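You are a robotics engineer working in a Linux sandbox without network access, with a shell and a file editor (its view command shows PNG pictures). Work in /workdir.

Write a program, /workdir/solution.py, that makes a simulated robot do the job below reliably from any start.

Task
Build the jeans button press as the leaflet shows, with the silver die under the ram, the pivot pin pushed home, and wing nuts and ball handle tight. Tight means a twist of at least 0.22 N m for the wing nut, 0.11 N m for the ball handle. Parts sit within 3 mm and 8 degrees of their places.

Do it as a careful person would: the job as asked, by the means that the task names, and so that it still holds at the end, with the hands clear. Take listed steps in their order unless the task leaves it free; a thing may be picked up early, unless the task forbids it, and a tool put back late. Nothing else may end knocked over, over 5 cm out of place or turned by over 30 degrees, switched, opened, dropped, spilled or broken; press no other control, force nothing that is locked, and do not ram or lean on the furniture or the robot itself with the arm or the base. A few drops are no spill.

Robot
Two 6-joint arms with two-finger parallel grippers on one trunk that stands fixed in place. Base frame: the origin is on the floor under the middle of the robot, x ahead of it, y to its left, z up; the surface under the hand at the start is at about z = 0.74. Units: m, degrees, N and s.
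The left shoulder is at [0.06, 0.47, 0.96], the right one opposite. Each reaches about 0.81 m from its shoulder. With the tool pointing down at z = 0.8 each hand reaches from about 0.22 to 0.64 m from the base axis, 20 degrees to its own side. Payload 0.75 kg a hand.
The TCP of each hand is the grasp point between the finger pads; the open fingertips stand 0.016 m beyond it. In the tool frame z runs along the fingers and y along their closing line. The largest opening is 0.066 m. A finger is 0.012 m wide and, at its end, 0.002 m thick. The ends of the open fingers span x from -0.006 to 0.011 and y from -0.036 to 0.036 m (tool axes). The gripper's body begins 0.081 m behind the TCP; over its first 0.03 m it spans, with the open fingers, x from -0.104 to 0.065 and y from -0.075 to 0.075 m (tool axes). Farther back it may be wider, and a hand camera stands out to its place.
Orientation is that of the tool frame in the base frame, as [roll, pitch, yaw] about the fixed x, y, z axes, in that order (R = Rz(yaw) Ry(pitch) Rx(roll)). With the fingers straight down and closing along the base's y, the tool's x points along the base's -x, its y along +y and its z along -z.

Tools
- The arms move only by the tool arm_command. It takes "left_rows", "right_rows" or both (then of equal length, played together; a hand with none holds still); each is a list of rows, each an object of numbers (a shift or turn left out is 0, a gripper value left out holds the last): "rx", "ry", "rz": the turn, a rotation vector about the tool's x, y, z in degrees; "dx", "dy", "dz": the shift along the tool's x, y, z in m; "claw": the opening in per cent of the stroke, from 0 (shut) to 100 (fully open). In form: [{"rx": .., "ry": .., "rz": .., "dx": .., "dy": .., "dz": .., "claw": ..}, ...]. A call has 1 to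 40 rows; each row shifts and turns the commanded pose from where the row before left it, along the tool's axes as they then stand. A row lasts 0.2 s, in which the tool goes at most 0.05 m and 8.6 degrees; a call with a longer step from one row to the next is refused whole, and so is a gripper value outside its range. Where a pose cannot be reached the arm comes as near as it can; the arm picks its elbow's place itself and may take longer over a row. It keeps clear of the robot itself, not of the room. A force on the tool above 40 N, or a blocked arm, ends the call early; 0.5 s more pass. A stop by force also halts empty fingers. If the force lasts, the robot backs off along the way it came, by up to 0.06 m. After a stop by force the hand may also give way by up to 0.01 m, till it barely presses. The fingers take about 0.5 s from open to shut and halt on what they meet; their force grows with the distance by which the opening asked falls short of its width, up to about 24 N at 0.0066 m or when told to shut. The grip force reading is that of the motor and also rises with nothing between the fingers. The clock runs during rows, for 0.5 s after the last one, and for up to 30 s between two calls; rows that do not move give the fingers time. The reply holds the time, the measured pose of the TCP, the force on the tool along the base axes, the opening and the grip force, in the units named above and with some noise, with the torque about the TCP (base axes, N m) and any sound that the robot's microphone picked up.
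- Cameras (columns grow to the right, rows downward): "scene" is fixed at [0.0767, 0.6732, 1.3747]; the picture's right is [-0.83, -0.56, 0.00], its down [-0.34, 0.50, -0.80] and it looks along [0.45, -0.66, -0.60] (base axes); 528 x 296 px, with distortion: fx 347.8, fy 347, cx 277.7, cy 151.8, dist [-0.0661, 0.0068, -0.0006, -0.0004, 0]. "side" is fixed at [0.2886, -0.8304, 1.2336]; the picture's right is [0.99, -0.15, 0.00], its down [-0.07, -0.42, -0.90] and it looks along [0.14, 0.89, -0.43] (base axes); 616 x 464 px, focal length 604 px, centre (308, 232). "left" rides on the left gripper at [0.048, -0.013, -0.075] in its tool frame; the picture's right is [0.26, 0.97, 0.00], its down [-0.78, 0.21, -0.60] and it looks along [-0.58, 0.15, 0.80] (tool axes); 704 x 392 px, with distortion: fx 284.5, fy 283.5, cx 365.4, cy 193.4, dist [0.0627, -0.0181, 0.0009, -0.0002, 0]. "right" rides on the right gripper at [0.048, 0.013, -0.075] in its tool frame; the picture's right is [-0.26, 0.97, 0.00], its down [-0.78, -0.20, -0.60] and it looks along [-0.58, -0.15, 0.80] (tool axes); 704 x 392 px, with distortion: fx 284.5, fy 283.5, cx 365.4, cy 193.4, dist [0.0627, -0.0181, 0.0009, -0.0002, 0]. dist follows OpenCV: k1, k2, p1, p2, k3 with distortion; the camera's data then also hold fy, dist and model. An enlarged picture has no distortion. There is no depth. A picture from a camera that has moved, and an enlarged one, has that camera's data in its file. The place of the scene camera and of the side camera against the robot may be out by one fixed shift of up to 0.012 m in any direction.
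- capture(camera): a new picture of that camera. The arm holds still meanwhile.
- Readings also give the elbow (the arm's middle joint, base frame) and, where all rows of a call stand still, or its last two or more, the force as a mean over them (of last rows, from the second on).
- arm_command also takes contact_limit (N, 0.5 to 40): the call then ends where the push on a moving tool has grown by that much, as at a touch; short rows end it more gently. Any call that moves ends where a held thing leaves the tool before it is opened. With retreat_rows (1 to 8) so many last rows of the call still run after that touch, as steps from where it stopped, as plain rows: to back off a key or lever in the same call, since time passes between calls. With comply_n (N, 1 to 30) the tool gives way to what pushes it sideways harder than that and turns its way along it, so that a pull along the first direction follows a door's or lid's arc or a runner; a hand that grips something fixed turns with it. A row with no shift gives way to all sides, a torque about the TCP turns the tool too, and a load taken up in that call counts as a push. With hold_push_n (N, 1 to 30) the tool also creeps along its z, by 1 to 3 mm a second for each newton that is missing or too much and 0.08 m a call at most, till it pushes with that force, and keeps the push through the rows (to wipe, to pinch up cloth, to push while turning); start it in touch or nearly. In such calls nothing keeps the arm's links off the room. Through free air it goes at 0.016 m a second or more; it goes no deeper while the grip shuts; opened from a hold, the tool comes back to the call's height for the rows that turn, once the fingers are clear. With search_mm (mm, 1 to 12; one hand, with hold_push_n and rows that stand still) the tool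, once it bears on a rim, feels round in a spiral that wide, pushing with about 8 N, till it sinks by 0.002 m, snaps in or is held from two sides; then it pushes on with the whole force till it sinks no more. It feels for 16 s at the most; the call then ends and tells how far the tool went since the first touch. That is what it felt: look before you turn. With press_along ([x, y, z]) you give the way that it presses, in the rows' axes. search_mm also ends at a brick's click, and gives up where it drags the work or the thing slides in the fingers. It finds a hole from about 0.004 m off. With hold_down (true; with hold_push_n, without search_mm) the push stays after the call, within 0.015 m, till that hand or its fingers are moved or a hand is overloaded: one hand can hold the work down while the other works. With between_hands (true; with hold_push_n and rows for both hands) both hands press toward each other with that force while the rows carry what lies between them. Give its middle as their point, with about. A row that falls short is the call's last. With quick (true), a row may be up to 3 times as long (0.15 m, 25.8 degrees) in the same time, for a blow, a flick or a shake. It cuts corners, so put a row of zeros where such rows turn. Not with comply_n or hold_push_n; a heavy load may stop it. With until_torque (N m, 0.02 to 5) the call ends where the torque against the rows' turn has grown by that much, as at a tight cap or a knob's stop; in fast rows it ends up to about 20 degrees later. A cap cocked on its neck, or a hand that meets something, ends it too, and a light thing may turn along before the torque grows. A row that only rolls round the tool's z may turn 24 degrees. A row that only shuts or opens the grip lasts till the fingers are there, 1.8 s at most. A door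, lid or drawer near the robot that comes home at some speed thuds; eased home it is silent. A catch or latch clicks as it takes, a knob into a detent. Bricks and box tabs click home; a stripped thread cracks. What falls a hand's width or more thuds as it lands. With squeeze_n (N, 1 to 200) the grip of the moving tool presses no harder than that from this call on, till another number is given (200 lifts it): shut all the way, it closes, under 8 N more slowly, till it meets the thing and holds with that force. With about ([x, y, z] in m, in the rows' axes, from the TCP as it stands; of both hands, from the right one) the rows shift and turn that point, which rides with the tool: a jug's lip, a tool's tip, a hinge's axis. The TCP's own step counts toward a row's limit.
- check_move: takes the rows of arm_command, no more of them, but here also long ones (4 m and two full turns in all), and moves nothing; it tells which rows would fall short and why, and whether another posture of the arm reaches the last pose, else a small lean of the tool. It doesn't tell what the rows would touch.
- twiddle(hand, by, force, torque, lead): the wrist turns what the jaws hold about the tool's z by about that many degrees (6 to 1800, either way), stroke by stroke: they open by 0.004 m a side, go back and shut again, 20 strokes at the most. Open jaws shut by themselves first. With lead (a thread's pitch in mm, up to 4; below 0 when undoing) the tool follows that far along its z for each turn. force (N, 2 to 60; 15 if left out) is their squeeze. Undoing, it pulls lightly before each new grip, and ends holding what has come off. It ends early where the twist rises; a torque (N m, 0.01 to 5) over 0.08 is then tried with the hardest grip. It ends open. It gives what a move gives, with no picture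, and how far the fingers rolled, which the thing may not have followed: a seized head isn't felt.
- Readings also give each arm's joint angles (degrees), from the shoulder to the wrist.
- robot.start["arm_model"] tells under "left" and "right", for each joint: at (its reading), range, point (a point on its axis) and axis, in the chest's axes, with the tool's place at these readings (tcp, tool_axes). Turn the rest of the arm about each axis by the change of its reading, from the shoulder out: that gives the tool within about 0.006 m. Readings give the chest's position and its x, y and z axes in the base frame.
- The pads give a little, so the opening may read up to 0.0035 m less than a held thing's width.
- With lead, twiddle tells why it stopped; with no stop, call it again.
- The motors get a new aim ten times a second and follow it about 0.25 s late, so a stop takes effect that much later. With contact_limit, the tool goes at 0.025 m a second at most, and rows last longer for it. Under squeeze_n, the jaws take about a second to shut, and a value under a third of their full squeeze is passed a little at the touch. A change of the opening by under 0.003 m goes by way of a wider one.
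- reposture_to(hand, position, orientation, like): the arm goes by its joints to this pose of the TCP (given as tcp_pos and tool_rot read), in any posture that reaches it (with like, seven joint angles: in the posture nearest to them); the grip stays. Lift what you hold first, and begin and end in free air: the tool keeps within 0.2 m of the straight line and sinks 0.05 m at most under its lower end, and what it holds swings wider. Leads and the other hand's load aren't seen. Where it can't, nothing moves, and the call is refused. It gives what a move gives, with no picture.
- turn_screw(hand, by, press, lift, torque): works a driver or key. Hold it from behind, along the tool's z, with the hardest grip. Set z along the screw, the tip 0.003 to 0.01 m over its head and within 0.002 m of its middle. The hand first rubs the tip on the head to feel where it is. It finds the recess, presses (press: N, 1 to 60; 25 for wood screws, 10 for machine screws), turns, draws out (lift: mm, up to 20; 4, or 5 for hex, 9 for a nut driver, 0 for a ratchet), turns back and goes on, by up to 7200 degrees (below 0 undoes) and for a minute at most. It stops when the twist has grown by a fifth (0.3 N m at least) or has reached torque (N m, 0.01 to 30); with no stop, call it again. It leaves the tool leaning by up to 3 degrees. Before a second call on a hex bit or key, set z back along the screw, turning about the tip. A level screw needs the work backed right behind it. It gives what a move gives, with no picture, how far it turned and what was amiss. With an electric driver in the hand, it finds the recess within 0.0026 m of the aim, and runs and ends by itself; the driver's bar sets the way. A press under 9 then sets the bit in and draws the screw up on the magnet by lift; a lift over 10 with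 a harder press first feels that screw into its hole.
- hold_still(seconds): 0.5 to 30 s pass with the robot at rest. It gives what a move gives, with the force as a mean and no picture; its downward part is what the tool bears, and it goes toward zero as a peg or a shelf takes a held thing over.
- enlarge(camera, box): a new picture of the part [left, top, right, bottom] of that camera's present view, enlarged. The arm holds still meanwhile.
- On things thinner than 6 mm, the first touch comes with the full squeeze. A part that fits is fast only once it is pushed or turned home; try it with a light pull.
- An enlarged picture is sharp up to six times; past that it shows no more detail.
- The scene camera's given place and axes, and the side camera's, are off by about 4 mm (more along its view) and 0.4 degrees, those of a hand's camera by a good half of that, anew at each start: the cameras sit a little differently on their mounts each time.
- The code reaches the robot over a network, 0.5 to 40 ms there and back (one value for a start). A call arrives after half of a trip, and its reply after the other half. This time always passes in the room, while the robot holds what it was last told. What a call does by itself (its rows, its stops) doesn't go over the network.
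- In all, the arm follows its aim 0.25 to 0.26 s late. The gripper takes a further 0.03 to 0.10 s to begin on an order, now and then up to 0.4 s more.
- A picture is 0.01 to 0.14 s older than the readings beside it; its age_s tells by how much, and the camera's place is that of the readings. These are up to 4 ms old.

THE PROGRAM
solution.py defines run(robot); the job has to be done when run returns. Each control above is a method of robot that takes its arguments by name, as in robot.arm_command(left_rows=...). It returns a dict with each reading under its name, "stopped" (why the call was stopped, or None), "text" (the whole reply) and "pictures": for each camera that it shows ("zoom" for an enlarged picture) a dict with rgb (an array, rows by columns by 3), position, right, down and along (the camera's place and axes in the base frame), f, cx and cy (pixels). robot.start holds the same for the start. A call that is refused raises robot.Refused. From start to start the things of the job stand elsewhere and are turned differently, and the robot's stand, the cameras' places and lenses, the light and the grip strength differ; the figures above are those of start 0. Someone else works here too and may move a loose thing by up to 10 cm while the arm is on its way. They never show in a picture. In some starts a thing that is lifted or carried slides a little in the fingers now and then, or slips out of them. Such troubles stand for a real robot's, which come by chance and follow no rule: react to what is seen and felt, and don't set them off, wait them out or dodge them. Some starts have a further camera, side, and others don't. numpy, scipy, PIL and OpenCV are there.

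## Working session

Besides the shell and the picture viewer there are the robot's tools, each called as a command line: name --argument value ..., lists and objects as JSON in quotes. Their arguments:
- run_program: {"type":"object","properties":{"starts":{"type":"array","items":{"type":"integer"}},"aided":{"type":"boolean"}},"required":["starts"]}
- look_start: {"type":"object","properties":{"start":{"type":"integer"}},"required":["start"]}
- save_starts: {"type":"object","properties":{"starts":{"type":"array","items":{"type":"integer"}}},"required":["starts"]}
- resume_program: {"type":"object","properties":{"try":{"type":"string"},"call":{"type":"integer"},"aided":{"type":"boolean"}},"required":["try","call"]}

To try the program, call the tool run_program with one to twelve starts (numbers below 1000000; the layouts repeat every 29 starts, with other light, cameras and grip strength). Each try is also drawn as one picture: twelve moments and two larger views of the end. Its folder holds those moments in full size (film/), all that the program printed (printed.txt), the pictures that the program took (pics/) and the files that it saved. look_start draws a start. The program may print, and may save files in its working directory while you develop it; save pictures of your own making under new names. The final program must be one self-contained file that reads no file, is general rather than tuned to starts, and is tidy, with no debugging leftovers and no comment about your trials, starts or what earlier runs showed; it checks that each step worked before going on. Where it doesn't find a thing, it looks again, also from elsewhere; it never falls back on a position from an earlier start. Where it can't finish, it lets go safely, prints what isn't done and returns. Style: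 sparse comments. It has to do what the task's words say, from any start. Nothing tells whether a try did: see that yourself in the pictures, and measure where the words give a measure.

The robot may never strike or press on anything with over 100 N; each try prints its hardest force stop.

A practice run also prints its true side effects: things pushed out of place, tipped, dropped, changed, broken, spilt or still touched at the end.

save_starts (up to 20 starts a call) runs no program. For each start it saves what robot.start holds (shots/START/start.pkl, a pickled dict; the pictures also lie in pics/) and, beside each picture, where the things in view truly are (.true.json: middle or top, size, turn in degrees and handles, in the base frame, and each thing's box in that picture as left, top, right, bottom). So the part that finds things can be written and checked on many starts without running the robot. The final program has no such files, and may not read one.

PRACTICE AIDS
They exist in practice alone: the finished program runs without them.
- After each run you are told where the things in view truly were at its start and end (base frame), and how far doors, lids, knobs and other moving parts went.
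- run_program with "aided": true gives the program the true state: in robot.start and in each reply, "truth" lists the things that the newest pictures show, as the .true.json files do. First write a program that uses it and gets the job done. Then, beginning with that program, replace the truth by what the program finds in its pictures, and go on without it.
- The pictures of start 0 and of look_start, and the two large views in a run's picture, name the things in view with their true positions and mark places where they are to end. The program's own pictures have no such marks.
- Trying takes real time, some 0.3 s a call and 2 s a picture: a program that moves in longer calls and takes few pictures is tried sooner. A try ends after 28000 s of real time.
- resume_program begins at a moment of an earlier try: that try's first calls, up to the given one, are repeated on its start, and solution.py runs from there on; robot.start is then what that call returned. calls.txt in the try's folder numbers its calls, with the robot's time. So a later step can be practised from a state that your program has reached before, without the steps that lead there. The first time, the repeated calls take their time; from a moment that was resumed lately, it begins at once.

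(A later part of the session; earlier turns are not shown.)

```bash
cd /workdir && cat src/shapes.py src/fit.py src/scene.py
```

```text
class Solid:
    """A convex body, given by its corners in mm."""

    def __init__(self, corners):
        P = self.corners = np.asarray(corners, float) / 1000
        hull = ConvexHull(P)
        eq = hull.equations
        self.planes = eq[np.unique(np.round(eq * [1, 1, 1, 100], 3), axis=0, return_index=True)[1]]
        face, k = np.nonzero(hull.neighbors > np.arange(len(eq))[:, None])
        edges = np.stack([P[hull.simplices[face, (k + 1) % 3]], P[hull.simplices[face, (k + 2) % 3]],
                          eq[face, :3], eq[hull.neighbors[face, k], :3]], 1)
        self.edges = edges[np.sum(edges[:, 2] * edges[:, 3], 1) < 0.99999]
        self.triangles = P[hull.simplices]


def box(x0, x1, y0, y1, z0, z1):
    return Solid([(x, y, z) for x in (x0, x1) for y in (y0, y1) for z in (z0, z1)])


def slab(outline, y0, y1):
    return Solid([(x, y, z) for x, z in outline for y in (y0, y1)])


def lathe(profile, x=0, y=0, sides=24):
    turn = np.arange(sides) * 2 * np.pi / sides
    return Solid([(x + r * math.cos(a), y + r * math.sin(a), z) for r, z in profile for a in turn])


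def ring(centre, diameter, normal=UP):
    """The rim of a hole or a mark on a flat face, as edges."""
    normal = unit(normal)
    u = unit(np.cross(normal, [0.9, 0.1, 0.3]))
    turn = np.linspace(0, 2 * np.pi, 25)[:, None]
    P = (centre + diameter / 2 * (np.cos(turn) * u + np.sin(turn) * np.cross(normal, u))) / 1000
    return np.stack([P[:-1], P[1:], np.tile(normal, (24, 1)), np.tile(normal, (24, 1))], 1)


class Shape:
    """Convex bodies joined to one thing."""

    def __init__(self, solids, rings=()):
        self.solids, self.rings = solids, list(rings)
        self.planes = np.vstack([s.planes for s in solids])
        self.firsts = np.cumsum([0] + [len(s.planes) for s in solids[:-1]])
        self.edges = np.vstack([s.edges for s in solids] + list(rings))
        bend = np.sum(self.edges[:, 2] * self.edges[:, 3], 1)
        self.sharp = (bend < 0.8) | (bend > 0.999999)
        self.corners = np.vstack([s.corners for s in solids])
        self.middle = (self.corners.min(0) + self.corners.max(0)) / 2
        self.radius = np.linalg.norm(self.corners - self.middle, axis=1).max()
        self._skin = None

    def gap(self, P):
        """How far points lie outside, at least."""
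        return np.maximum.reduceat(P @ self.planes[:, :3].T + self.planes[:, 3], self.firsts, axis=1).min(1)

    def hides(self, P, eye, grow=-0.0002):
        start = P @ self.planes[:, :3].T + self.planes[:, 3] - grow
        fall = start - (self.planes[:, :3] @ eye + self.planes[:, 3] - grow)
        t = start / np.where(np.abs(fall) < 1e-12, 1e-12, fall)
        enter = np.maximum.reduceat(np.where(fall > -1e-12, t, 0), self.firsts, axis=1)
        leave = np.minimum.reduceat(np.where(fall > -1e-12, 1, t), self.firsts, axis=1)
        return (np.maximum(enter, 0) < np.minimum(leave, 1)).any(1)

    def outline(self, eye, count):
        """Points on the edges that face eye, and the edges' directions."""
        E = self.edges
        front = np.einsum('ijk,ik->ij', E[:, 2:], eye - E[:, 0]) > 0
        E = E[(front[:, 0] != front[:, 1]) | (front[:, 0] & self.sharp)]
        along = E[:, 1] - E[:, 0]
        length = np.linalg.norm(np.cross(along, unit(eye - self.middle)), axis=1) + 1e-9
        ends = np.cumsum(length)
        at = (np.arange(count) + 0.5) * ends[-1] / count
        k = np.searchsorted(ends, at)
        return E[k, 1] - along[k] * ((ends[k] - at) / length[k])[:, None], along[k] / np.linalg.norm(along[k], axis=1, keepdims=True)

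    @property
    def skin(self):
        if self._skin is None:
            step = 0.003 if self.radius < 0.06 else 0.005
            points = [self.corners]
            for tri in np.vstack([s.triangles for s in self.solids]):
                n = int(np.linalg.norm(tri - np.roll(tri, 1, 0), axis=1).max() / step) + 1
                i, j = np.triu_indices(n + 1)
                points.append(np.column_stack([i, j - i, n - j]) / n @ tri)
            points = np.vstack(points)
            self._skin = points[np.unique(np.round(points / step), axis=0, return_index=True)[1]]
        return self._skin


def joined(members):
    """One shape made of several, each with its pose."""
    return Shape([Solid(apply(T, solid.corners) * 1000) for shape, T in members for solid in shape.solids],
                 [np.hstack([apply(T, edges[:, :2]), edges[:, 2:] @ T[:3, :3].T]) for shape, T in members for edges in shape.rings])


def die(radius, recess):
    return Shape([lathe([(3, 0), (3.8, 0.8), (3.8, 9.4)], sides=12), lathe([(radius, 9.4), (radius, 25.4)])],
                 [ring((0, 0, 25.4), recess)] if recess else [])


WING = [(6, 0.5), (7, 0.5), (16.8, 7.7), (16.8, 17.1), (10.9, 17.1), (6, 9)]
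GLOBE = [(15.7 * math.cos(a), 20.6 + 15.7 * math.sin(a)) for a in np.linspace(-0.96, 1.17, 9)]
SHAPES = {
    'base': Shape([box(-124.8, 124.8, -54.8, 54.8, 0, 20), lathe([(3, 20), (3, 26), (2, 27)], 62, 13, 12)]
                  + [lathe([(3, 20), (3, 38), (2, 39)], x, 13, 12) for x in (-80, 90)],
                  [ring((x, -35, 20), d) for x, d in ((-45, 8.6), (15, 8.6), (-27, 7.9), (33, 7.9))]),
    'frame': Shape([box(-99.9, 99.9, -24, 24, 0, 9.9), box(14.3, 41.7, -13, 13, 9.9, 146),
                    box(14.3, 41.7, 6.6, 13.4, 146, 170), box(14.3, 41.7, -13.4, -6.6, 146, 170),
                    slab([(0.5, 9.9), (14.3, 9.9), (14.3, 38.5)], -6, 6),
                    slab([(-17, 86), (14.3, 69), (14.3, 111), (-17, 106.7)], -9.5, 9.5), lathe([(16, 76.3), (16, 115)], -30.2)],
                   [ring((x, 0, 9.9), d) for x, d in ((-85, 7), (85, 7), (57, 7), (-30, 8.4))] + [ring((-30.2, 0, 115), 22.8)]
                   + [ring((28, 13.4 * s, 158.2), 6.5, (0, s, 0)) for s in (-1, 1)]),
    'washer': Shape([lathe([(9, 0), (9, 2)])], [ring((0, 0, 2), 7.4), ring((0, 0, 0), 7.4, -UP)]),
    'wing nut': Shape([lathe([(7, 0), (7, 8.9)]), slab(WING, -1.3, 1.3), slab([(-x, z) for x, z in WING], -1.3, 1.3)],
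                      [ring((0, 0, 8.9), 6.8), ring((0, 0, 0), 6.8, -UP)]),
    'silver die': die(11, 0),
    'brass die': die(9, 8),
    'black die': die(9, 12),
    'spring': Shape([lathe([(9.2, 0.3), (9.2, 25.3)])], [ring((0, 0, 24.5), 14), ring((0, 0, 1), 14, -UP)]),
    'ram': Shape([lathe([(5, 0), (6, 1), (6, 74)], sides=16), lathe([(11, 74), (11, 85), (10, 86)])]),
    'lever': Shape([slab([(-82, 0), (-82, 7.7), (-62, 7.7), (-62, 0)], -5.8, 5.8),
                    slab([(-62, 0), (-62, 7.7), (18, 19.8), (82, 19.8), (82, 0)], -5.8, 5.8),
                    lathe([(3, 7.7), (3, 15), (2, 16)], -72, 0, 12)], [ring((68.2, 5.8 * s, 10), 6.5, (0, s, 0)) for s in (-1, 1)]),
    'pin': Shape([lathe([(1.7, 0), (2.9, 2), (2.9, 31)], sides=12), lathe([(9.2, 31), (9.2, 49), (8.2, 50)], sides=6)]),
    'ball': Shape([lathe([(9, 0), (9, 8)]), lathe(GLOBE)], [ring((0, 0, 0), 7, -UP)]),
    'board': Shape([box(-210, 210, -340, 340, -6, 0)]),
    'holders': Shape([box(-164, -156, 30, 110, 0, 8), box(-105, 55, 250, 290, 0, 14), box(93, 127, 183, 217, 0, 30)],
                     [ring((x, 270, 14), 8.6) for x in (-80, -25, 30)] + [ring((110, 200, 30), 13)]),
}


@functools.lru_cache(None)
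def fingers(opening):
    """Both fingers in the tool's frame, so many mm apart."""
    blade = [(x, y, 16.5) for x in (-2, 8.5) for y in (0, 2)] + [(x, y, -45) for x in (-17, 23) for y in (3, 24)]
    root = [(x, y, z) for x, z in ((23, -45), (32, -52), (32, -58), (24, -82), (-20, -82), (-22, -58), (-17, -45)) for y in (3, 25)]
    return Shape([Solid([(x, side * (opening / 2 + y), z) for x, y, z in part]) for part in (blade, root) for side in (1, -1)])


@functools.lru_cache(None)
def palm(lens_side):
    """The gripper's body, wrist and cameras."""
    return Shape([
        box(-24, 26, -75, 75, -112, -81), box(-38, 30, -30, 30, -150, -112), box(-38, 38, -32, 32, -240, -150),
        slab([(26, -86), (44, -76), (55, -72), (66, -84), (55, -99), (26, -96)], 13 * lens_side - 13, 13 * lens_side + 13),
        slab([(-38, -118), (-58, -116), (-94, -99), (-110, -126), (-72, -148), (-38, -142)], -32, 32)])


def edge_points(view, shape, T, blockers, count):
    """The shape's visible edges: points in the world, their pixels, and unit normals in the picture."""
    eye = view.T[:3, 3]
    P, along = shape.outline(apply(inv(T), eye), count * (8 if shape.radius > 0.06 else 1))
    P, along = apply(T, P), along @ T[:3, :3].T
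    px = view.project(P)
    keep = view.inside(px, 3) & ((P - eye) @ view.T[:3, 2] > 0.02)
    keep &= np.diff(np.floor(np.cumsum(keep) * min(1, count / (keep.sum() + 1e-9))), prepend=0) > 0
    for other, place, grow in [(shape, T, -0.0002)] + list(blockers) + view.blockers:
        if keep.any():
            back = inv(place)
            keep[keep] = ~other.hides(apply(back, P[keep]), apply(back, eye), grow)
    P, px = P[keep], px[keep]
    d = view.project(P + along[keep] * 1e-4) - px
    return P, px, d[:, ::-1] * [1, -1] / (np.linalg.norm(d, axis=1, keepdims=True) + 1e-9)


def edges_near(view, px, normal, reach, most=4):
    """Offsets along each normal at which the picture has an edge, and how clear these edges are."""
    coarse = max(1.0, reach / 14)
    step = 0.7 * coarse
    offsets = np.arange(-int(reach / step) - 2, int(reach / step) + 3) * step
    line = px[:, None] + offsets[:, None] * normal[:, None]
    side = (normal[:, ::-1] * [1, -1])[:, None] * 1.6 * coarse
    img = view.blurred(0.7 * coarse)
    one, two, three = (sample(img, line + k * side) for k in (-1, 0, 1))
    mean = (one + two + three) / 3
    level = np.sqrt(mean[:, 1:-1].mean(2) / 120 + 0.15)
    across = np.linalg.norm(mean[:, 2:] - mean[:, :-2], axis=2) / level
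    slant = np.linalg.norm(one - three, axis=2)[:, 1:-1] * (step / 1.6 / coarse) / level
    lo, mid, hi = across[:, :-2], across[:, 1:-1], across[:, 2:]
    clear = mid ** 2 / (mid ** 2 + 12 ** 2 + 12 * slant[:, 1:-1] ** 2) * ((mid > lo) & (mid >= hi))
    where = offsets[2:-2] + step * np.clip(0.5 * (lo - hi) / np.minimum(lo - 2 * mid + hi, -1e-6), -0.5, 0.5)
    clear = clear * view.inside(line[:, 2:-2], 1) * (0.5 + 0.5 * mid / (mid.max(1, keepdims=True) + 1e-6))
    best = np.argsort(-clear, axis=1)[:, :most]
    return np.take_along_axis(where, best, 1), np.take_along_axis(clear, best, 1)


def leeway(shift, turn, axes=np.eye(3)):
    """Information matrix of a pose known to so many mm and degrees along the given axes."""
    B = np.kron(np.eye(2), axes)
    return B @ np.diag(1 / np.r_[np.broadcast_to(shift, 3) * 1e-3, np.radians(np.broadcast_to(turn, 3))] ** 2) @ B.T


def fit_shape(views, shape, T, prior, reach=0.004, blockers=(), count=260, pivot=None, expected=None):
    """Moves T till the shape's edges lie on those in the pictures.

    Returns the pose, the share of the edges that were found, and how many were in view.
    """
    pivot = shape.middle if pivot is None else np.asarray(pivot, float)
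    expected = T if expected is None else expected
    share, total = 0.0, 0
    for span in (reach, reach * 0.6, max(reach * 0.25, 0.0006), 0.0005):
        centre = apply(T, pivot)
        rows = []
        for view in views:
            P, px, normal = edge_points(view, shape, T, blockers, count)
            if len(P) < 4:
                continue
            slope = np.column_stack([np.sum((view.project(P + e * 1e-5) - px) * normal, 1) for e in np.eye(3)]) * 1e5
            width = max(span * view.f[0] / np.linalg.norm(centre - view.T[:3, 3]), 2.0)
            rows.append((np.hstack([slope, np.cross(P - centre, slope)]), *edges_near(view, px, normal, width * 1.3),
                         np.full(len(P), width), np.full(len(P), max(0.7, 0.00015 * np.linalg.norm(slope, axis=1).mean()))))
        if not rows:
            return T, 0.0, 0
        J, where, clear, width, floor = (np.concatenate(column) for column in zip(*rows))
        off = np.r_[centre - apply(expected, pivot), rotvec(T[:3, :3] @ expected[:3, :3].T)]
        x = np.zeros(6)
        for part in (0.6, 0.5, 0.4, 0.3, 0.25, 0.2):
            sigma = np.maximum(width * part, floor)
            miss = where - (J @ x)[:, None]
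            like = clear * np.exp(-0.5 * (miss / sigma[:, None]) ** 2)
            like /= like.sum(1, keepdims=True) + 0.15
            w = like.sum(1) / (2.5 * floor * np.sqrt(sigma / floor)) ** 2
            pull = np.sum(like * miss, 1) / (like.sum(1) + 1e-9)
            x += np.linalg.solve((J.T * w) @ J + prior, J.T @ (w * pull) - prior @ (off + x))
        R = rot(x[3:])
        T = pose(R, centre + x[:3] - R @ centre) @ T
        miss = (where - (J @ x)[:, None]) / (1.6 * floor[:, None])
        share, total = float(np.mean(np.max(np.minimum(clear * 1.6, 1) * np.exp(-0.5 * miss ** 2), 1))), len(J)
    return T, share, total


class Setback(Exception):
    """A step did not work and has to be taken up again."""


X, Y, Z = (1, 0, 0), (0, 1, 0), (0, 0, 1)
# Where a part is gripped: centre, closing axis, width, how far the fingertips reach past the centre (mm), and a price.
GRIPS = {
    'frame': [((28, 0, 134), X, 27.4, 13, 0), ((22, 0, 134), Y, 26, 13, 0.4)],
    'washer': [((0, 0, 1), Y, 18, 2.5, 0)],
    'wing nut': [((0, 0, 12.5), X, 33.6, 5, 0), ((0, 0, 7), Y, 14, 3, 0), ((0, 0, 7), (1, 2, 0), 14, 3, 2), ((0, 0, 7), (-1, 2, 0), 14, 3, 2)],
    'silver die': [((0, 0, 19.5), Y, 22, 5, 0)],
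    'brass die': [((0, 0, 19.5), Y, 18, 5, 0)],
    'black die': [((0, 0, 19.5), Y, 18, 5, 0)],
    'spring': [((0, 0, 17), Y, 18.4, 5, 0)],
    'ram': [((0, 0, 80), Y, 22, 6, 0)],
    'lever': [((10, 0, 12), Y, 11.6, 5.5, 0), ((10, 0, 9.3), Z, 18.6, 3, 1)],
    'pin': [((0, 0, 41), Y, 17, 4.5, 0)],
    'ball': [((0, 0, 20.6), Y, 31.4, 7, 0)],
}
# The ways a part can rest on the table, as turns about its x and y (degrees).
RESTS = {
    'frame': [(0, 0), (85, 0), (-85, 0)],
    'washer': [(0, 0)],
    'wing nut': [(0, 0), (121, 0), (180, 0)],
    'silver die': [(0, 0), (0, 90), (0, 180)],
    'brass die': [(0, 0), (0, 90), (0, 180)],
    'black die': [(0, 0), (0, 90), (0, 180)],
    'spring': [(0, 0), (0, 90)],
    'ram': [(0, 0), (0, 86), (0, 180)],
    'lever': [(0, 0), (90, 0), (-90, 0)],
    'pin': [(90, 0), (180, 0)],
    'ball': [(0, 0), (0, 69), (0, 180)],
}
# The ways a part may be put down between two grips, and their prices.
PAUSES = {
    'frame': [((0, 0), 0)], 'washer': [((0, 0), 3)], 'wing nut': [((0, 0), 0), ((121, 0), 3), ((22, 0), 2)],
    'silver die': [((0, 0), 1), ((0, 90), 1)], 'brass die': [((0, 0), 1), ((0, 90), 1)], 'black die': [((0, 0), 1), ((0, 90), 1)],
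    'spring': [((0, 0), 0), ((0, 90), 2)], 'ram': [((0, 86), 0)], 'lever': [((0, 0), 0), ((90, 0), 2), ((-90, 0), 2)],
    'pin': [((90, 0), 0)], 'ball': [((0, 0), 0), ((0, 69), 3)],
}
# Patches of the board (cm from its middle), in each of which the freest spot is a place to put things down.
CELLS = (((-17, -14, -11), (-8, -4, 0, 4), (7, 9, 11), (13, 15)),
         ((-29, -26, -23), (-20, -17, -14), (-11, -8, -5), (-2, 0, 2), (5, 8, 11), (14, 17, 20), (23, 26, 29)))
SPINS = {'frame': 1, 'lever': 1, 'wing nut': 2}
LIFT = 0.03


class Part:
    def __init__(self, kind, T=None):
        self.kind, self.shape, self.T = kind, SHAPES[kind], T
        self.built = False

    @property
    def centre(self):
        return apply(self.T, self.shape.middle)


class Scene:
    def __init__(self):
        self.board, self.holders, self.base = Part('board'), Part('holders'), Part('base')
        self.parts = [Part(kind) for kind in ('frame', 'washer', 'washer', 'wing nut', 'wing nut', 'silver die', 'brass die',
                                              'black die', 'spring', 'ram', 'lever', 'pin', 'ball')]
        self.frame = self.parts[0]

    def things(self, *but):
        return [p for p in [self.holders, self.base] + self.parts if p.T is not None and p not in but]

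    def points(self, *but):
        P = np.vstack([apply(p.T, p.shape.skin) for p in self.things(*but)])
        return P[P[:, 2] > BOARD_Z + 0.001]

    def level(self, P, rim=0.0):
        on_board = np.all(np.abs(P[..., :2] - self.board.T[:2, 3]) < np.add((0.21, 0.34), rim), -1)
        return np.where(on_board, BOARD_Z, TABLE_Z)

    def room(self, P):
        """The least gap between these points and the table, the leaflet behind the board, and the robot's stand."""
        leaflet = self.board.T[0, 3] + 0.222 + 0.45 * (P[:, 2] - TABLE_Z) - P[:, 0]
        return min((P[:, 2] - self.level(P, 0.002)).min(), leaflet.min(), np.maximum(P[:, 0] - 0.205, P[:, 2] - 0.86).min())

    def rest(self, kind, way, yaw, place):
        """The pose of a part that rests with its middle over this place."""
        shape, R = SHAPES[kind], rot_z(yaw) @ rot(np.radians([*way, 0]))
        x, y = np.asarray(place)[:2] - (R @ shape.middle)[:2]
        return pose(R, [x, y, self.level(np.asarray(place)) - (shape.corners @ R[2]).min()])


class Space:
    """The free room for one arm, among the given points."""

    def __init__(self, scene, arm, points):
        self.scene, self.arm, self.points = scene, arm, points
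        self.high = points[points[:, 2] > 0.82]
        self.palm = palm(-arm.sign)

    def gap(self, T, opening, held=None):
        local = apply(inv(T), self.points)
        local = local[(np.abs(local - (-0.02, 0, -0.11)) < (0.115, 0.1, 0.155)).all(1)]
        gap = 0.025
        for shape, spare, near in ((fingers(round(opening * 1000)), 0, (local[:, 2] > -0.1) & (np.abs(local[:, 0]) < 0.055)),
                                   (self.palm, 0.005, local[:, 2] < -0.045)):
            gap = min(gap, self.scene.room(apply(T, shape.corners)) - spare)
            if near.any():
                gap = min(gap, shape.gap(local[near]).min() - spare)
        if held is not None:
            gap = min(gap, self.gap_of(held[0], T @ held[1]))
        return gap

    def gap_of(self, shape, T, table=True):
        local = apply(inv(T), self.points)
        local = local[np.abs(local - shape.middle).max(1) < shape.radius + 0.02]
        return min(self.scene.room(apply(T, shape.corners)) if table else 1, shape.gap(local).min() if len(local) else 1)

    def forearm(self, q):
        elbow, wrist = self.arm.chain.frames(q)[2][2:4] + self.arm.errors[12:]
        if not len(self.high):
            return 1.0
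        share = np.clip((self.high - elbow) @ (wrist - elbow) / 0.09, 0, 1)
        return np.linalg.norm(self.high - elbow - share[:, None] * (wrist - elbow), axis=1).min() - 0.045

    def route(self, start, goal, opening, held=None, margin=0.018):
        """Joint waypoints that keep clear of everything, or None."""
        arm = self.arm

        def gap(q):
            return min(self.gap(arm.fk(q), opening, held), self.forearm(q))

        ends = [(arm.fk(q), min(gap(q), 0.004) - 0.0015) for q in (start, goal)]

        def free(q):
            T = arm.fk(q)
            need = min([margin] + [least + 7 * margin * np.linalg.norm(T[:3, 3] - E[:3, 3]) for E, least in ends])
            return T[0, 3] > 0.17 and T[1, 3] * arm.sign > -0.36 and gap(q) >= need

        def clear(a, b):
            count = 2 + int(np.abs(b - a) @ (0.7, 0.7, 0.5, 0.25, 0.25, 0.12) / 0.012)
            return all(free(a + (b - a) * k / count) for k in sorted(range(1, count + 1), key=lambda k: -(k & -k)))

        def exits(q):
            T, found = arm.fk(q), []
            ways = [UP, -T[:3, 2]] + [unit(v * (1, 1, 0)) for v in (-T[:3, 2], T[:3, 3] - self.scene.base.centre)]
            for far, way in [(0, UP)] + list(itertools.product((0.04, 0.09), ways)):
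                out = arm.ik(shifted(T, way * far), q)
                if out is None or np.abs(out - q).max() > 0.7 or (far and not clear(q, out)):
                    continue
                path = [out] if far else []
                found.append((far, path))
                for k in range(1, 5):
                    higher = out - np.radians([0, 7, 0, 0, 0, 0])
                    if not clear(out, higher):
                        break
                    out = higher
                    found.append((far + 0.06 * k + 0.01, path + [out]))
            return found

        if clear(start, goal):
            return [goal]
        pairs = sorted(itertools.product(exits(start), exits(goal)), key=lambda p: p[0][0] + p[1][0])
        for (_, out), (_, home) in pairs[:60] + pairs[60::5]:
            if clear((out or [start])[-1], (home or [goal])[-1]):
                return out + home[::-1] + [goal]
        return self.route(start, goal, opening, held, margin / 2) if margin > 0.005 else None

    def carry(self, start, goal, hold, G):
        """Joint waypoints that bear the frame upright and spare the shoulder, or None."""
        arm, held = self.arm, ('frame', G)
        A, B = arm.fk(start), arm.fk(goal)
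        M = B[:3, :3] @ A[:3, :3].T
        yaw = math.atan2(M[1, 0] - M[0, 1], M[0, 0] + M[1, 1])
        ends = [(T, min(self.gap(T, hold.width, (SHAPES['frame'], G)), 0.004) - 0.002) for T in (A, B)]

        def follow(lift, turn):
            up = np.array([0, 0, -lift * DEG])
            limbs, path = [start[:3], start[:3] + up, goal[:3] + up, goal[:3]], [start]
            for leg in range(3):
                count = 1 + int(max(np.abs(limbs[leg + 1] - limbs[leg]).max() / 0.03, (leg == 1) * abs(turn) / 0.07))
                for share in np.arange(1, count + 1) / count:
                    done = np.clip(leg - 1 + share, 0, 1)
                    R = rot_z(turn * done) @ between(A, pose(rot_z(-yaw)) @ B, done)[:3, :3]
                    q = arm.turned_to(limbs[leg] + (limbs[leg + 1] - limbs[leg]) * share, R, path[-1])
                    if q is None or np.abs(q - path[-1]).max() > 0.35:
                        return None
                    if q[1] < min(start[1] - 0.005, path[-1][1] - 1e-6) and arm.toil(q, held) > 0.97:
                        return None
                    path.append(q)
            return path[1:] if np.abs(path[-1] - goal).max() < 0.01 else None

        def free(q, margin):
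            T = arm.fk(q)
            need = min([margin] + [least + 12 * margin * np.linalg.norm(T[:3, 3] - E[:3, 3]) for E, least in ends])
            return min(self.gap(T, hold.width, (SHAPES['frame'], G)), self.forearm(q)) >= need

        paths = [follow(lift, turn) for lift in (0, 4, 8, 12, 17, 23) for turn in (yaw, yaw - math.copysign(2 * math.pi, yaw))]
        return next((path for margin in (0.024, 0.012) for path in paths[2:] + paths[:2] if path and all(free(q, margin) for q in path)), None)
```

```bash
cd /workdir && cat src/plan.py; cat tools.py
```

```text
class Hold:
    """One way to have a part in the fingers; G is the part's pose in the tool's frame."""

    def __init__(self, arm, kind, grip, pitch, flip):
        centre, axis, width, depth, self.price = grip
        y = unit(axis)
        z = rot(y * pitch) @ ((0, 1, 0) if y[2] else -UP)
        R = np.column_stack([np.cross(y * flip, z), y * flip, z])
        self.G = inv(pose(R, (centre - R @ (3.2, 0, 16.5 - depth)) / 1000))
        self.arm, self.kind, self.grip, self.pitch, self.flip = arm, kind, grip, pitch, flip
        self.centre, self.width = np.divide(centre, 1000), width / 1000
        self.corners = np.vstack([fingers(round(width) + 6).corners, palm(-arm.sign).corners])

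    def fits(self):
        own, shut = apply(self.G, SHAPES[self.kind].skin), fingers(round(self.width * 1000) + 3)
        return min(shape.gap(own + (0, 0, back)).min() for shape in (shut, palm(-self.arm.sign)) for back in (0, 0.01, 0.025)) > 0

    def entry(self):
        """How far back the fingers are clear of the part."""
        own = apply(self.G, SHAPES[self.kind].skin)
        return max(0.04, 0.028 - own[np.abs(own[:, :2]).max(1) < 0.04, 2].min())


def holds(arm, kind):
    pitches = range(-170 if kind in ('frame', 'lever') else 0, 181, 10)
    return [Hold(arm, kind, grip, pitch * DEG, flip) for grip in GRIPS[kind] for pitch in pitches for flip in (1, -1)]


def strain(arm, T, near=None):
    """How awkward one pose or many are for fine work; about 1 near a limit."""
    q, stretch, spare = arm.solve(T, near)
    bend, rise = np.abs(q[..., 4]), T[..., 2, 2]
    cost = ((np.maximum(np.maximum(stretch - 0.54, 0.27 - stretch), 0) / 0.045) ** 2 + (np.maximum(30 * DEG - bend, 0) / (18 * DEG)) ** 2
            + (np.maximum(14 * DEG - spare, 0) / (10 * DEG)) ** 2 + 0.5 * (1 + rise) + 0.05 * q[..., 3] ** 2)
    return np.where((bend < 5 * DEG) | (spare < 1 * DEG) | (stretch > 0.595) | (stretch < 0.16) | (rise > 0.2), np.inf, cost)


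class Stance:
    """The arm with a hold on a part that lies at P: it comes along its fingers and leaves by rise, or the other way round."""

    def __init__(self, hold, P, rise, slack):
        self.hold, self.P, self.rise, self.opening = hold, P, rise, hold.width + 2 * slack
        self.T = P @ inv(hold.G)
        self.entry, self.lifted = shifted(self.T, -self.T[:3, 2] * hold.entry), shifted(self.T, rise)
        self.q = hold.arm.solve(self.T)[0]
        self.q_entry, self.q_lifted = (hold.arm.ik(T, self.q) for T in (self.entry, self.lifted))
        self.q_over = self.q_lifted
        if hold.kind == 'frame' and self.q_lifted is not None:
            self.q_lifted, self.q_over = (hold.arm.turned_to(self.q[:3] - (0, lean, rise[2] / Chain.FORE - 1.2 * lean), self.T[:3, :3], self.q)
                                          for lean in (0, 2 * DEG))

    def widen(self, lying):
        """Opens the fingers so far that they pass a part that lies askew; False if they cannot."""
        own = apply(inv(self.T) @ lying, SHAPES[self.hold.kind].skin)
        while self.opening < STROKE - 0.002:
            if min(fingers(round(self.opening * 1000)).gap(own + (0, 0, back)).min() for back in (0, 0.008, 0.02)) > 0.003:
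                return True
            self.opening += 0.003
        return False

    def price(self, space):
        """What narrow gaps and an awkward way in or out cost."""
        hold = self.hold
        if not hold.fits or any(q is None or np.abs(q - self.q).max() > 0.8 for q in (self.q_entry, self.q_lifted, self.q_over)):
            return math.inf
        gap = space.forearm(self.q)
        for T, opening in ((self.T, self.opening), (self.T, hold.width), (self.entry, self.opening),
                           (between(self.T, self.entry, 0.4), self.opening), (self.lifted, hold.width)):
            gap = min(gap, space.gap(T, opening))
            if gap < 0.0003:
                return math.inf
        toil = max(hold.arm.toil(self.q, (hold.kind, hold.G)) - 0.92, 0)
        return 1.5 * (max(0.006 - gap, 0) / 0.005) ** 2 + 0.3 * min(float(strain(hold.arm, self.lifted, self.q)), 10) + 4 * toil


class Station:
    """A place where a part is picked up or put down: the poses that will do, and the cost of each hold on each."""

    def __init__(self, P, rise, spins, slack, price=0.0, seat=None):
        self.P, self.rise, self.slack, self.price, self.seat = P, np.asarray(rise, float), slack, price, seat
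        self.poses = [P @ pose(rot_z(2 * math.pi * k / spins)) for k in range(spins)]
        self.prices, self.plain = [0.0] * spins, spins
        self.stances = {}

    def loosen(self, askew=False):
        """Adds grips that are a little high; with askew also those that turn the lever as the fingers shut."""
        for height in (0.0015, 0.003):
            self.poses += [shifted(P, UP * height) for P in self.poses[:self.plain]]
            self.prices += [0.8 + 500 * height] * self.plain
        centre = apply(self.P, np.divide(GRIPS['lever'][0][0], 1000))
        for yaw, roll, height in itertools.product((0, -15, 15, -25, 25, -35, 35, -45, 45) * askew, (0, -8, 8, -16, 16, -24, 24), (0, 2)):
            P = turned(turned(self.P, centre, self.P[:3, 0] * roll * DEG), centre, UP * yaw * DEG)
            self.poses.append(shifted(P, UP * (height + abs(roll) / 10) / 1000))
            self.prices.append(1 + (yaw / 25) ** 2 + (roll / 14) ** 2 + height)
        return self

    def rate(self, grips, spaces):
        self.spaces, self.costs = spaces, []
        for arm, group in itertools.groupby(grips, lambda hold: hold.arm):
            group = list(group)
            T = np.array(self.poses)[None] @ np.array([inv(hold.G) for hold in group])[:, None]
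            cost = strain(arm, T) + np.array([hold.price for hold in group])[:, None] + self.prices
            lowest = (T[..., 2, :3] @ np.array([hold.corners.T for hold in group])).min(-1) + T[..., 2, 3]
            cost[lowest < spaces[arm].scene.level(self.P[:3, 3])] = np.inf
            if self.seat:
                ray = T[..., :3, :3] @ unit((0, 0, 0.012) - arm.lens[:3, 3])
                cost += 0.8 * (1 - np.abs(ray @ unit(self.rise)))
            self.costs.append(cost)
        self.costs = np.vstack(self.costs)
        return self

    def check(self, grips, h):
        """Checks the cheapest pose for a hold against the room; returns its stance if that had been done before."""
        k, hold = int(self.costs[h].argmin()), grips[h]
        if (h, k) in self.stances:
            return self.stances[h, k]
        space = self.spaces[hold.arm]
        stance = self.stances[h, k] = Stance(hold, self.poses[k], self.rise, self.slack)
        if k >= 3 * self.plain and not (stance.widen(self.P) and space.gap_of(SHAPES[hold.kind], stance.P, False) > 0.004):
            self.costs[h, k] = math.inf
        else:
            self.costs[h, k] += stance.price(space)
        if self.seat and self.costs[h, k] < math.inf:
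            self.costs[h, k] += self.seat(stance, space)
        return None


def cheapest_chain(stations, grips, fewest, most):
    """The cost of the best way from the first station to the last in so many legs, and its first pick and put."""
    least = np.array([station.costs.min(1) for station in stations])
    prices, last = np.array([station.price for station in stations]), len(stations) - 1
    no_first_put, no_pick = np.zeros(least.shape), np.zeros(least.shape)

    @functools.lru_cache(None)
    def linked(source, goal, h):
        hold, ends = grips[h], (stations[source].check(grips, h).q_lifted, stations[goal].check(grips, h).q_over)
        return hold.kind != 'frame' or stations[source].spaces[hold.arm].carry(*ends, hold, hold.G) is not None

    while True:
        spent, layers = np.r_[0, np.full(last, np.inf)], []
        for legs in range(1, most + 1):
            picked = spent[:, None] + least + no_pick
            put = picked.min(0) + least + prices[:, None] + (no_first_put if legs == 1 else 0)
            layers.append((put[last].min() if legs >= fewest else math.inf, picked.argmin(0), put.argmin(1)))
            spent = np.r_[np.inf, put[1:last].min(1), np.inf]
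        count = int(np.argmin([layer[0] for layer in layers]))
        if layers[count][0] == math.inf:
            return math.inf, None, None
        chain, k = [], last
        for _, source, hold in layers[count::-1]:
            chain.insert(0, (source[hold[k]], k, hold[k]))
            k = chain[0][0]
        ends = [(last, chain[-1][2])] + [(k, h) for *both, h in chain for k in both]
        unchecked = next(((k, h) for k, h in ends if stations[k].check(grips, h) is None), None)
        if unchecked:
            least[unchecked] = stations[unchecked[0]].costs[unchecked[1]].min()
            continue
        source, goal, h = next((leg for leg in chain[::-1] if not linked(*leg)), (None,) * 3)
        if source is None:
            return (layers[count][0], *(stations[k].check(grips, chain[0][2]) for k in chain[0][:2]))
        (no_pick[source] if source else no_first_put[goal])[h] = math.inf


def free_stations(scene, kind, space):
    """Stations on free parts of the board at which a part can be put down to be gripped anew."""
    shape, found = SHAPES[kind], []
    taken = cKDTree(space.points[:, :2])
    for way, price in PAUSES[kind]:
        count = 1 if way == (0, 0) and kind not in SPINS else 18
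        for yaw in np.arange(count) * 2 * math.pi / count:
            P = scene.rest(kind, way, yaw, scene.board.T[:3, 3])
            foot = apply(P, shape.skin)[:, :2]
            foot = foot[np.unique(np.round(foot / 0.008), axis=0, return_index=True)[1]]
            for xs, ys in itertools.product(*CELLS):
                places = np.array(list(itertools.product(xs, ys))) / 100
                room = np.minimum(taken.query(foot + places[:, None], distance_upper_bound=0.05)[0].min(1), 0.05)
                room[np.any(np.abs(foot + places[:, None] - scene.board.T[:2, 3]) > (0.205, 0.335), (1, 2))] = 0
                if room.max() > 0.014:
                    station = Station(shifted(P, (*places[room.argmax()], 0)), UP * LIFT, SPINS.get(kind, 12 if count > 1 else 24),
                                      0.005, 2.5 + price + 0.012 / room.max())
                    found.append(station.loosen() if price > 2 else station)
    return found


def plan_transfer(scene, arms, part, goal, coming=None):
    """The first pick and put on a part's way to the goal station, and whether that put is the last.

    With coming, the points of what is yet to be built: the move that gets the part out from behind it, or None if it can stay.
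    """
    points = scene.points(part)
    now = {arm: Space(scene, arm, points) for arm in arms}
    later = now if coming is None else {arm: Space(scene, arm, np.vstack([points, coming])) for arm in arms}
    grips = [hold for arm in arms for hold in holds(arm, part.kind)]

    def start(spaces):
        return Station(part.T, UP * LIFT, SPINS.get(part.kind, 24), 0.005).loosen(part.kind == 'lever').rate(grips, spaces)

    first = start(later)
    cost, pick, put = cheapest_chain([first, goal.rate(grips, later)], grips, 1, 1)
    if cost > 5.5:
        pauses = [station.rate(grips, later) for station in free_stations(scene, part.kind, later[arms[0]])]
        cost, pick, put = cheapest_chain([first] + pauses + [goal], grips, 1, 3)
        if coming is not None:
            sooner, pick, put = cheapest_chain([start(now)] + pauses + [goal], grips, 2, 3)
            note('stage?', part.kind, cost, sooner)
            if sooner < cost - 0.2:
                return pick, put, False
    if coming is not None:
        return None
    if pick is None:
        raise Setback('no way to grip the ' + part.kind)
    note('plan', part.kind, pick.hold.arm.side, pick.hold.grip[:2], round(pick.hold.pitch / DEG), pick.hold.flip, cost, put in goal.stances.values())
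    return pick, put, put in goal.stances.values()
import pickle,glob,json,sys,os
import numpy as np
from PIL import Image
def lib(*names,**consts):
    g=dict(consts)
    for n in names: exec(compile(open(n).read(),n,'exec'),g)
    g.update(consts)
    return g
def load_run(d):
    log=pickle.load(open(d+'/log.pkl','rb'))
    files=sorted([f for f in glob.glob(d+'/pics/*.png') if not os.path.basename(f).startswith('000')],key=lambda f:int(os.path.basename(f).split('_')[0]))
    files=files[len(files)-sum(len(e[3]['pictures']) for e in log[1:]):]
    out=[];k=0;last=log[0][3]
    for n,name,kw,r in log[1:]:
        if 'left_tcp_pos' in r: last=r
        for cam,p in r['pictures'].items():
            p=dict(p); p['file']=files[k]; k+=1
            out.append(dict(n=n,cam=kw.get('camera',cam),zoom=cam=='zoom',pic=p,state=last))
    return log,out
def rgb(p):
    p=dict(p); p['rgb']=np.array(Image.open(p['file']).convert('RGB')); return p

class Fake:
    def __init__(self,start): self.start=start
def survey_views(g,d,upto=10**9):
    """arms and views of a run, with q of each picture"""
    log,out=load_run(d)
    start=dict(log[0][3]); start['pictures']={k:rgb(dict(p,file=f'{d}/pics/000_{k}.png')) for k,p in start['pictures'].items()}
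    arms={s:g['Arm'](Fake(start),s) for s in ('left','right')}
    views=[]
    for o in out:
        if o['cam'] not in arms or o['n']>upto: continue
        a=arms[o['cam']]; a.take(o['state']); v=a._seen(rgb(o['pic'])); v.zoomed=o['zoom']; v.n=o['n']; views.append(v)
    truth={}
    for e in log:
        for t in e[3].get('truth',[]): truth.setdefault((t['name'],tuple(t['centre'])),t)
    return arms,views,list(truth.values()),start

def calibrated(g,s):
    c=pickle.load(open('tmp/cal9.pkl','rb'))[s]
    arms,views,truth,start=survey_views(g,f'runs/009_start{s}')
    for a in arms.values(): a.errors=c['errors'][a.side].copy(); a.calibrated=True
    for v in views:
        v.T=v.arm.camera(v.q,v.told); v.blockers=[(v.fingers,v.arm.fk(v.q),0.0005)]
    seen=[]
    for t in truth:
        t=dict(t); t['centre']=np.array(t['centre'])+c['off']
        if not any(u['name']==t['name'] and np.linalg.norm(u['centre']-t['centre'])<.01 for u in seen): seen.append(t)
    return arms,views,seen,c['base'],start
```

```bash
cd /workdir && cut -c1-330 runs/023_start0/notes.txt | head -70
```

```text
[24] left 12 (0.8252161570365542, 0, 0) [ 0.4 -0.  -0.1 -1.2 -0.8 -1.8] [-2.2 -1.5 -2.1  5.7  1.  -0.6]
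[44] right 11 (0.7902380050763798, 0, 0) [ 1.1  0.1  0.  -3.3  0.5  0.6] [ 2.2  0.1  0.2 10.   3.3  0.7]
[44] missing []
[44] checkpoint survey
[44] ===== frame
[44] plan frame right ((28, 0, 134), (1, 0, 0)) 20 1 1.7 True
[44] go right 1 [ 21.7  37.5  58.8  10.8 101.7  21.6]
[47]   fit frame [-0.6  0.7  0.2] [-0.1 -0.  -0.4] 0.824 162
[48]    reach [0.2 0.3 2.2]
[49]    reach [-0.2 -0.  -2.1]
[50]    reach [-0.5 -0.2 -1.3]
[53]   width 27.8 of 27.4 off [-0.   0.9 -0.3]
[55]   gauge frame [ 0.3 -0.2 -0.4] [0.1 0.1 0.1] 0.766 3
[55] go right 51 [  48.1   41.5   51.8  -12.3   73.2 -128.7]
[58]   gauge frame [-0. -0.  0.] [ 0.  -0.1  0. ] 0.786 3
[60]   aim [0.5 0.2 0.2] [ 0. -0. -0.] 0.989 261
[60]   aim base [-0.  0.  0.] [ 0.  0. -0.] 0.989 261
[105]   probe 7.8/20.7T 1.3/22.7T 0.8/20.1 0.6/16.4 1.1/16.3 2.1/15.3T 0.3/15.3 0.4/15.0 0.4/14.8 0.4/14.6 0.4/14.3 0.3/14.2 0.3/13.9 0.2/13.4 0.5/13.0 0.6/12.6 0.6/12.2 0.6/12.0 0.7/11.5 0.7/11.2 0.7/11.0 0.5/10.8 0.6/10.6 0.7/10.5 1.5/9.2T 0.4/8.5 1.1/7.4T 1.6/5.9T 0.6/5.4 1.4/4.5T 1.7/3.7T 0.7/3.8T 0.8/3.7T 1.0/3.9T 1.2/4.8T 
[107]   gauge frame [-0. -0.  0.] [-0.  0.  0.] 0.78 3
[109]   aim [-0.1 -0.1  0.1] [0. 0. 0.] 0.992 262
[109]   aim base [-0. -0.  0.] [ 0.  0. -0.] 0.988 263
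[154]   probe 3.9/20.1T 2.7/20.9T 1.8/23.7 1.3/23.9 1.6/23.7 1.6/23.4 1.5/23.0 1.7/22.8 1.8/22.5 2.1/22.3 2.5/22.1T 1.9/21.7 1.9/21.5 1.7/21.3 1.7/21.1 1.7/20.9 1.7/20.6 1.6/20.4 1.6/20.1 1.5/20.1 2.0/19.4 1.7/19.0 1.7/19.0 1.7/18.9 1.7/18.8 1.6/18.7 1.6/18.5 1.8/18.3 1.8/18.2 1.8/18.0 1.8/17.8 1.7/17.5 1.7/17.2 1.9/16.9T 0.2/17
[155]   gauge frame [-0. -0. -0.] [-0.  0.  0.] 0.78 3
[157]   aim [ 0.2 -0.   0.1] [ 0. -0. -0.] 0.994 248
[157]   aim base [-0. -0.  0.] [ 0.  0. -0.] 0.994 249
[202]   probe 0.8/14.6 0.6/14.4 0.7/14.2 0.7/14.0 0.6/13.9 0.2/13.8 0.2/13.7 0.2/13.5 0.2/13.3 0.2/13.0 0.2/12.8 0.2/12.7 0.0/12.5 0.7/12.2 1.3/11.3T 1.2/12.7 1.6/11.8T 1.5/11.6T 0.6/9.0T 1.2/8.7T 2.0/8.5T 1.6/9.7T 1.8/11.1T 1.0/10.4T 1.3/10.7T 1.2/10.7T 1.6/14.7T 1.3/13.4T 1.0/9.8T 0.4/9.7 0.4/9.7 0.5/9.6 0.9/9.2 0.9/8.9 1.0/8.
[204]   gauge frame [-0.  0.  0.] [-0.  0. -0.] 0.775 3
[206]   aim [-0.2 -0.   0. ] [ 0.  0. -0.] 0.994 241
[206]   aim base [ 0. -0.  0.] [ 0.  0. -0.] 0.994 241
[251]   probe 2.9/12.3T 1.0/19.2T 2.6/22.9T 2.3/21.3 1.7/20.7T 1.4/21.0T 0.8/23.0T 0.6/23.2T 1.6/22.4T 1.8/22.6T 2.1/24.8T 1.7/27.5T 2.4/24.4T 2.4/22.1T 1.9/25.6T 1.9/26.0 0.6/26.7 0.4/26.7 0.5/26.6 0.5/26.3 0.6/26.2 1.0/26.0 1.0/25.7 1.0/25.5 1.0/25.3 1.1/25.1 1.5/24.9 1.5/24.6 1.7/24.1 1.6/23.8 1.4/23.6 1.4/23.4 1.4/23.1 1.7/2
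[252]   gauge frame [-0. -0.  0.] [-0.  0.  0.] 0.778 3
[254]   aim [0.2 0.1 0.1] [ 0.  0. -0.] 0.99 246
[254]   aim base [-0.  0.  0.] [ 0.  0. -0.] 0.988 246
[299]   probe 1.7/18.7T 1.8/18.7T 1.4/18.7T 1.5/18.6T 1.4/18.5T 0.9/19.9T 0.8/19.8T 0.7/19.8T 0.7/19.8T 0.7/19.8T 0.9/20.5T 0.5/20.0T 0.2/20.1T 1.3/18.1T 1.1/18.3 0.4/18.5 0.9/18.4 0.9/18.1 0.6/14.7 0.5/14.2 0.8/14.1 1.5/15.2 1.4/15.4 1.4/15.4 1.5/15.5 1.5/15.5 1.5/15.4 1.4/15.3 1.4/15.2 1.4/15.1 1.4/14.9 1.4/14.8 1.3/14.5 1.4/1
[300]   gauge frame [ 0. -0.  0.] [-0.  0.  0.] 0.767 3
[302]   aim [ 0.  -0.1  0.1] [0. 0. 0.] 0.989 247
[302]   aim base [-0.  0.  0.] [ 0.  0. -0.] 0.984 248
[347]   probe 0.7/14.4T 0.9/13.2T 1.3/13.1T 1.2/13.1T 1.2/13.2T 1.1/16.8T 0.8/18.8T 2.0/18.9T 1.3/17.2T 1.2/19.4T 1.7/19.4T 1.0/18.9T 3.4/17.5T 1.3/17.9T 0.5/18.6 2.1/19.0 2.5/18.9 2.5/19.6 2.5/19.6 2.6/19.5 2.6/19.4 2.7/19.3 2.8/19.2 2.7/19.1 2.7/19.0 2.7/18.8 2.7/18.6 3.0/18.3 3.0/18.0 3.3/17.8 2.9/17.7 2.9/17.4 3.0/17.1 3.2/1
[348]   gauge frame [-0.  0. -0.] [-0.  0.  0.] 0.774 3
[350]   aim [ 0.1  0.2 -0. ] [ 0.  0. -0.] 0.987 225
[350]   aim base [ 0. -0. -0.] [0. 0. 0.] 0.993 223
[395]   probe 3.9/11.1T 0.8/10.8T 2.0/12.2T 1.2/14.5T 0.8/17.4T 0.4/13.6T 0.3/15.9T 2.0/20.0T 2.9/15.9T 1.0/14.2T 2.4/16.6T 1.6/18.9T 0.7/21.1T 1.9/25.4T 2.1/22.9 2.7/17.4 1.3/16.8 1.5/16.9 1.6/16.9 1.2/18.8 1.4/18.8 1.5/18.9 1.5/18.9 1.5/18.9 1.6/19.0 1.6/18.2 1.8/18.3 2.0/18.3 1.8/15.7 1.8/15.5 1.8/15.4 1.9/15.2 1.8/15.2 1.7/1
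[396]   gauge frame [-0. -0.  0.] [0. 0. 0.] 0.771 3
[398]   aim [ 0.1 -0.3  0.1] [0. 0. 0.] 0.986 236
[398]   aim base [0. 0. 0.] [ 0.  0. -0.] 0.989 234
[443]   probe 2.9/12.8T 1.3/14.2T 1.2/17.8T 3.2/17.8T 2.0/18.8T 1.8/24.8T 2.1/26.3T 0.4/20.3T 0.6/21.6T 0.5/21.7T 0.7/23.8T 1.2/27.2T 1.5/24.4T 1.3/26.2T 1.5/29.4 1.8/26.9 1.5/26.8 1.4/26.7 1.1/23.9 1.2/21.6 1.1/21.3 1.2/21.2 1.4/24.6 1.6/23.1 1.1/14.3 0.9/17.5 1.0/14.0 0.9/13.9 2.1/19.6 1.8/19.6 1.7/13.9 1.6/13.7 1.7/13.5 1.2/1
[443] Traceback (most recent call last):
  File "solution.py", line 1648, in run
    try: main(ROBOT)
         ~~~~^^^^^^^
  File "solution.py", line 1710, in main
    b.insert(sc.parts[k], b.seats[k])
    ~~~~~~~~^^^^^^^^^^^^^^^^^^^^^^^^^
  File "solution.py", line 1556, in insert
    P = self.feed(arm, seat)
  File "solution.py", line 1506, in feed
    raise Setback('the %s does not go in' % seat.kind)
<run_path>.Setback: the frame does not go in

[443] cpu 9.58 clock 353
```

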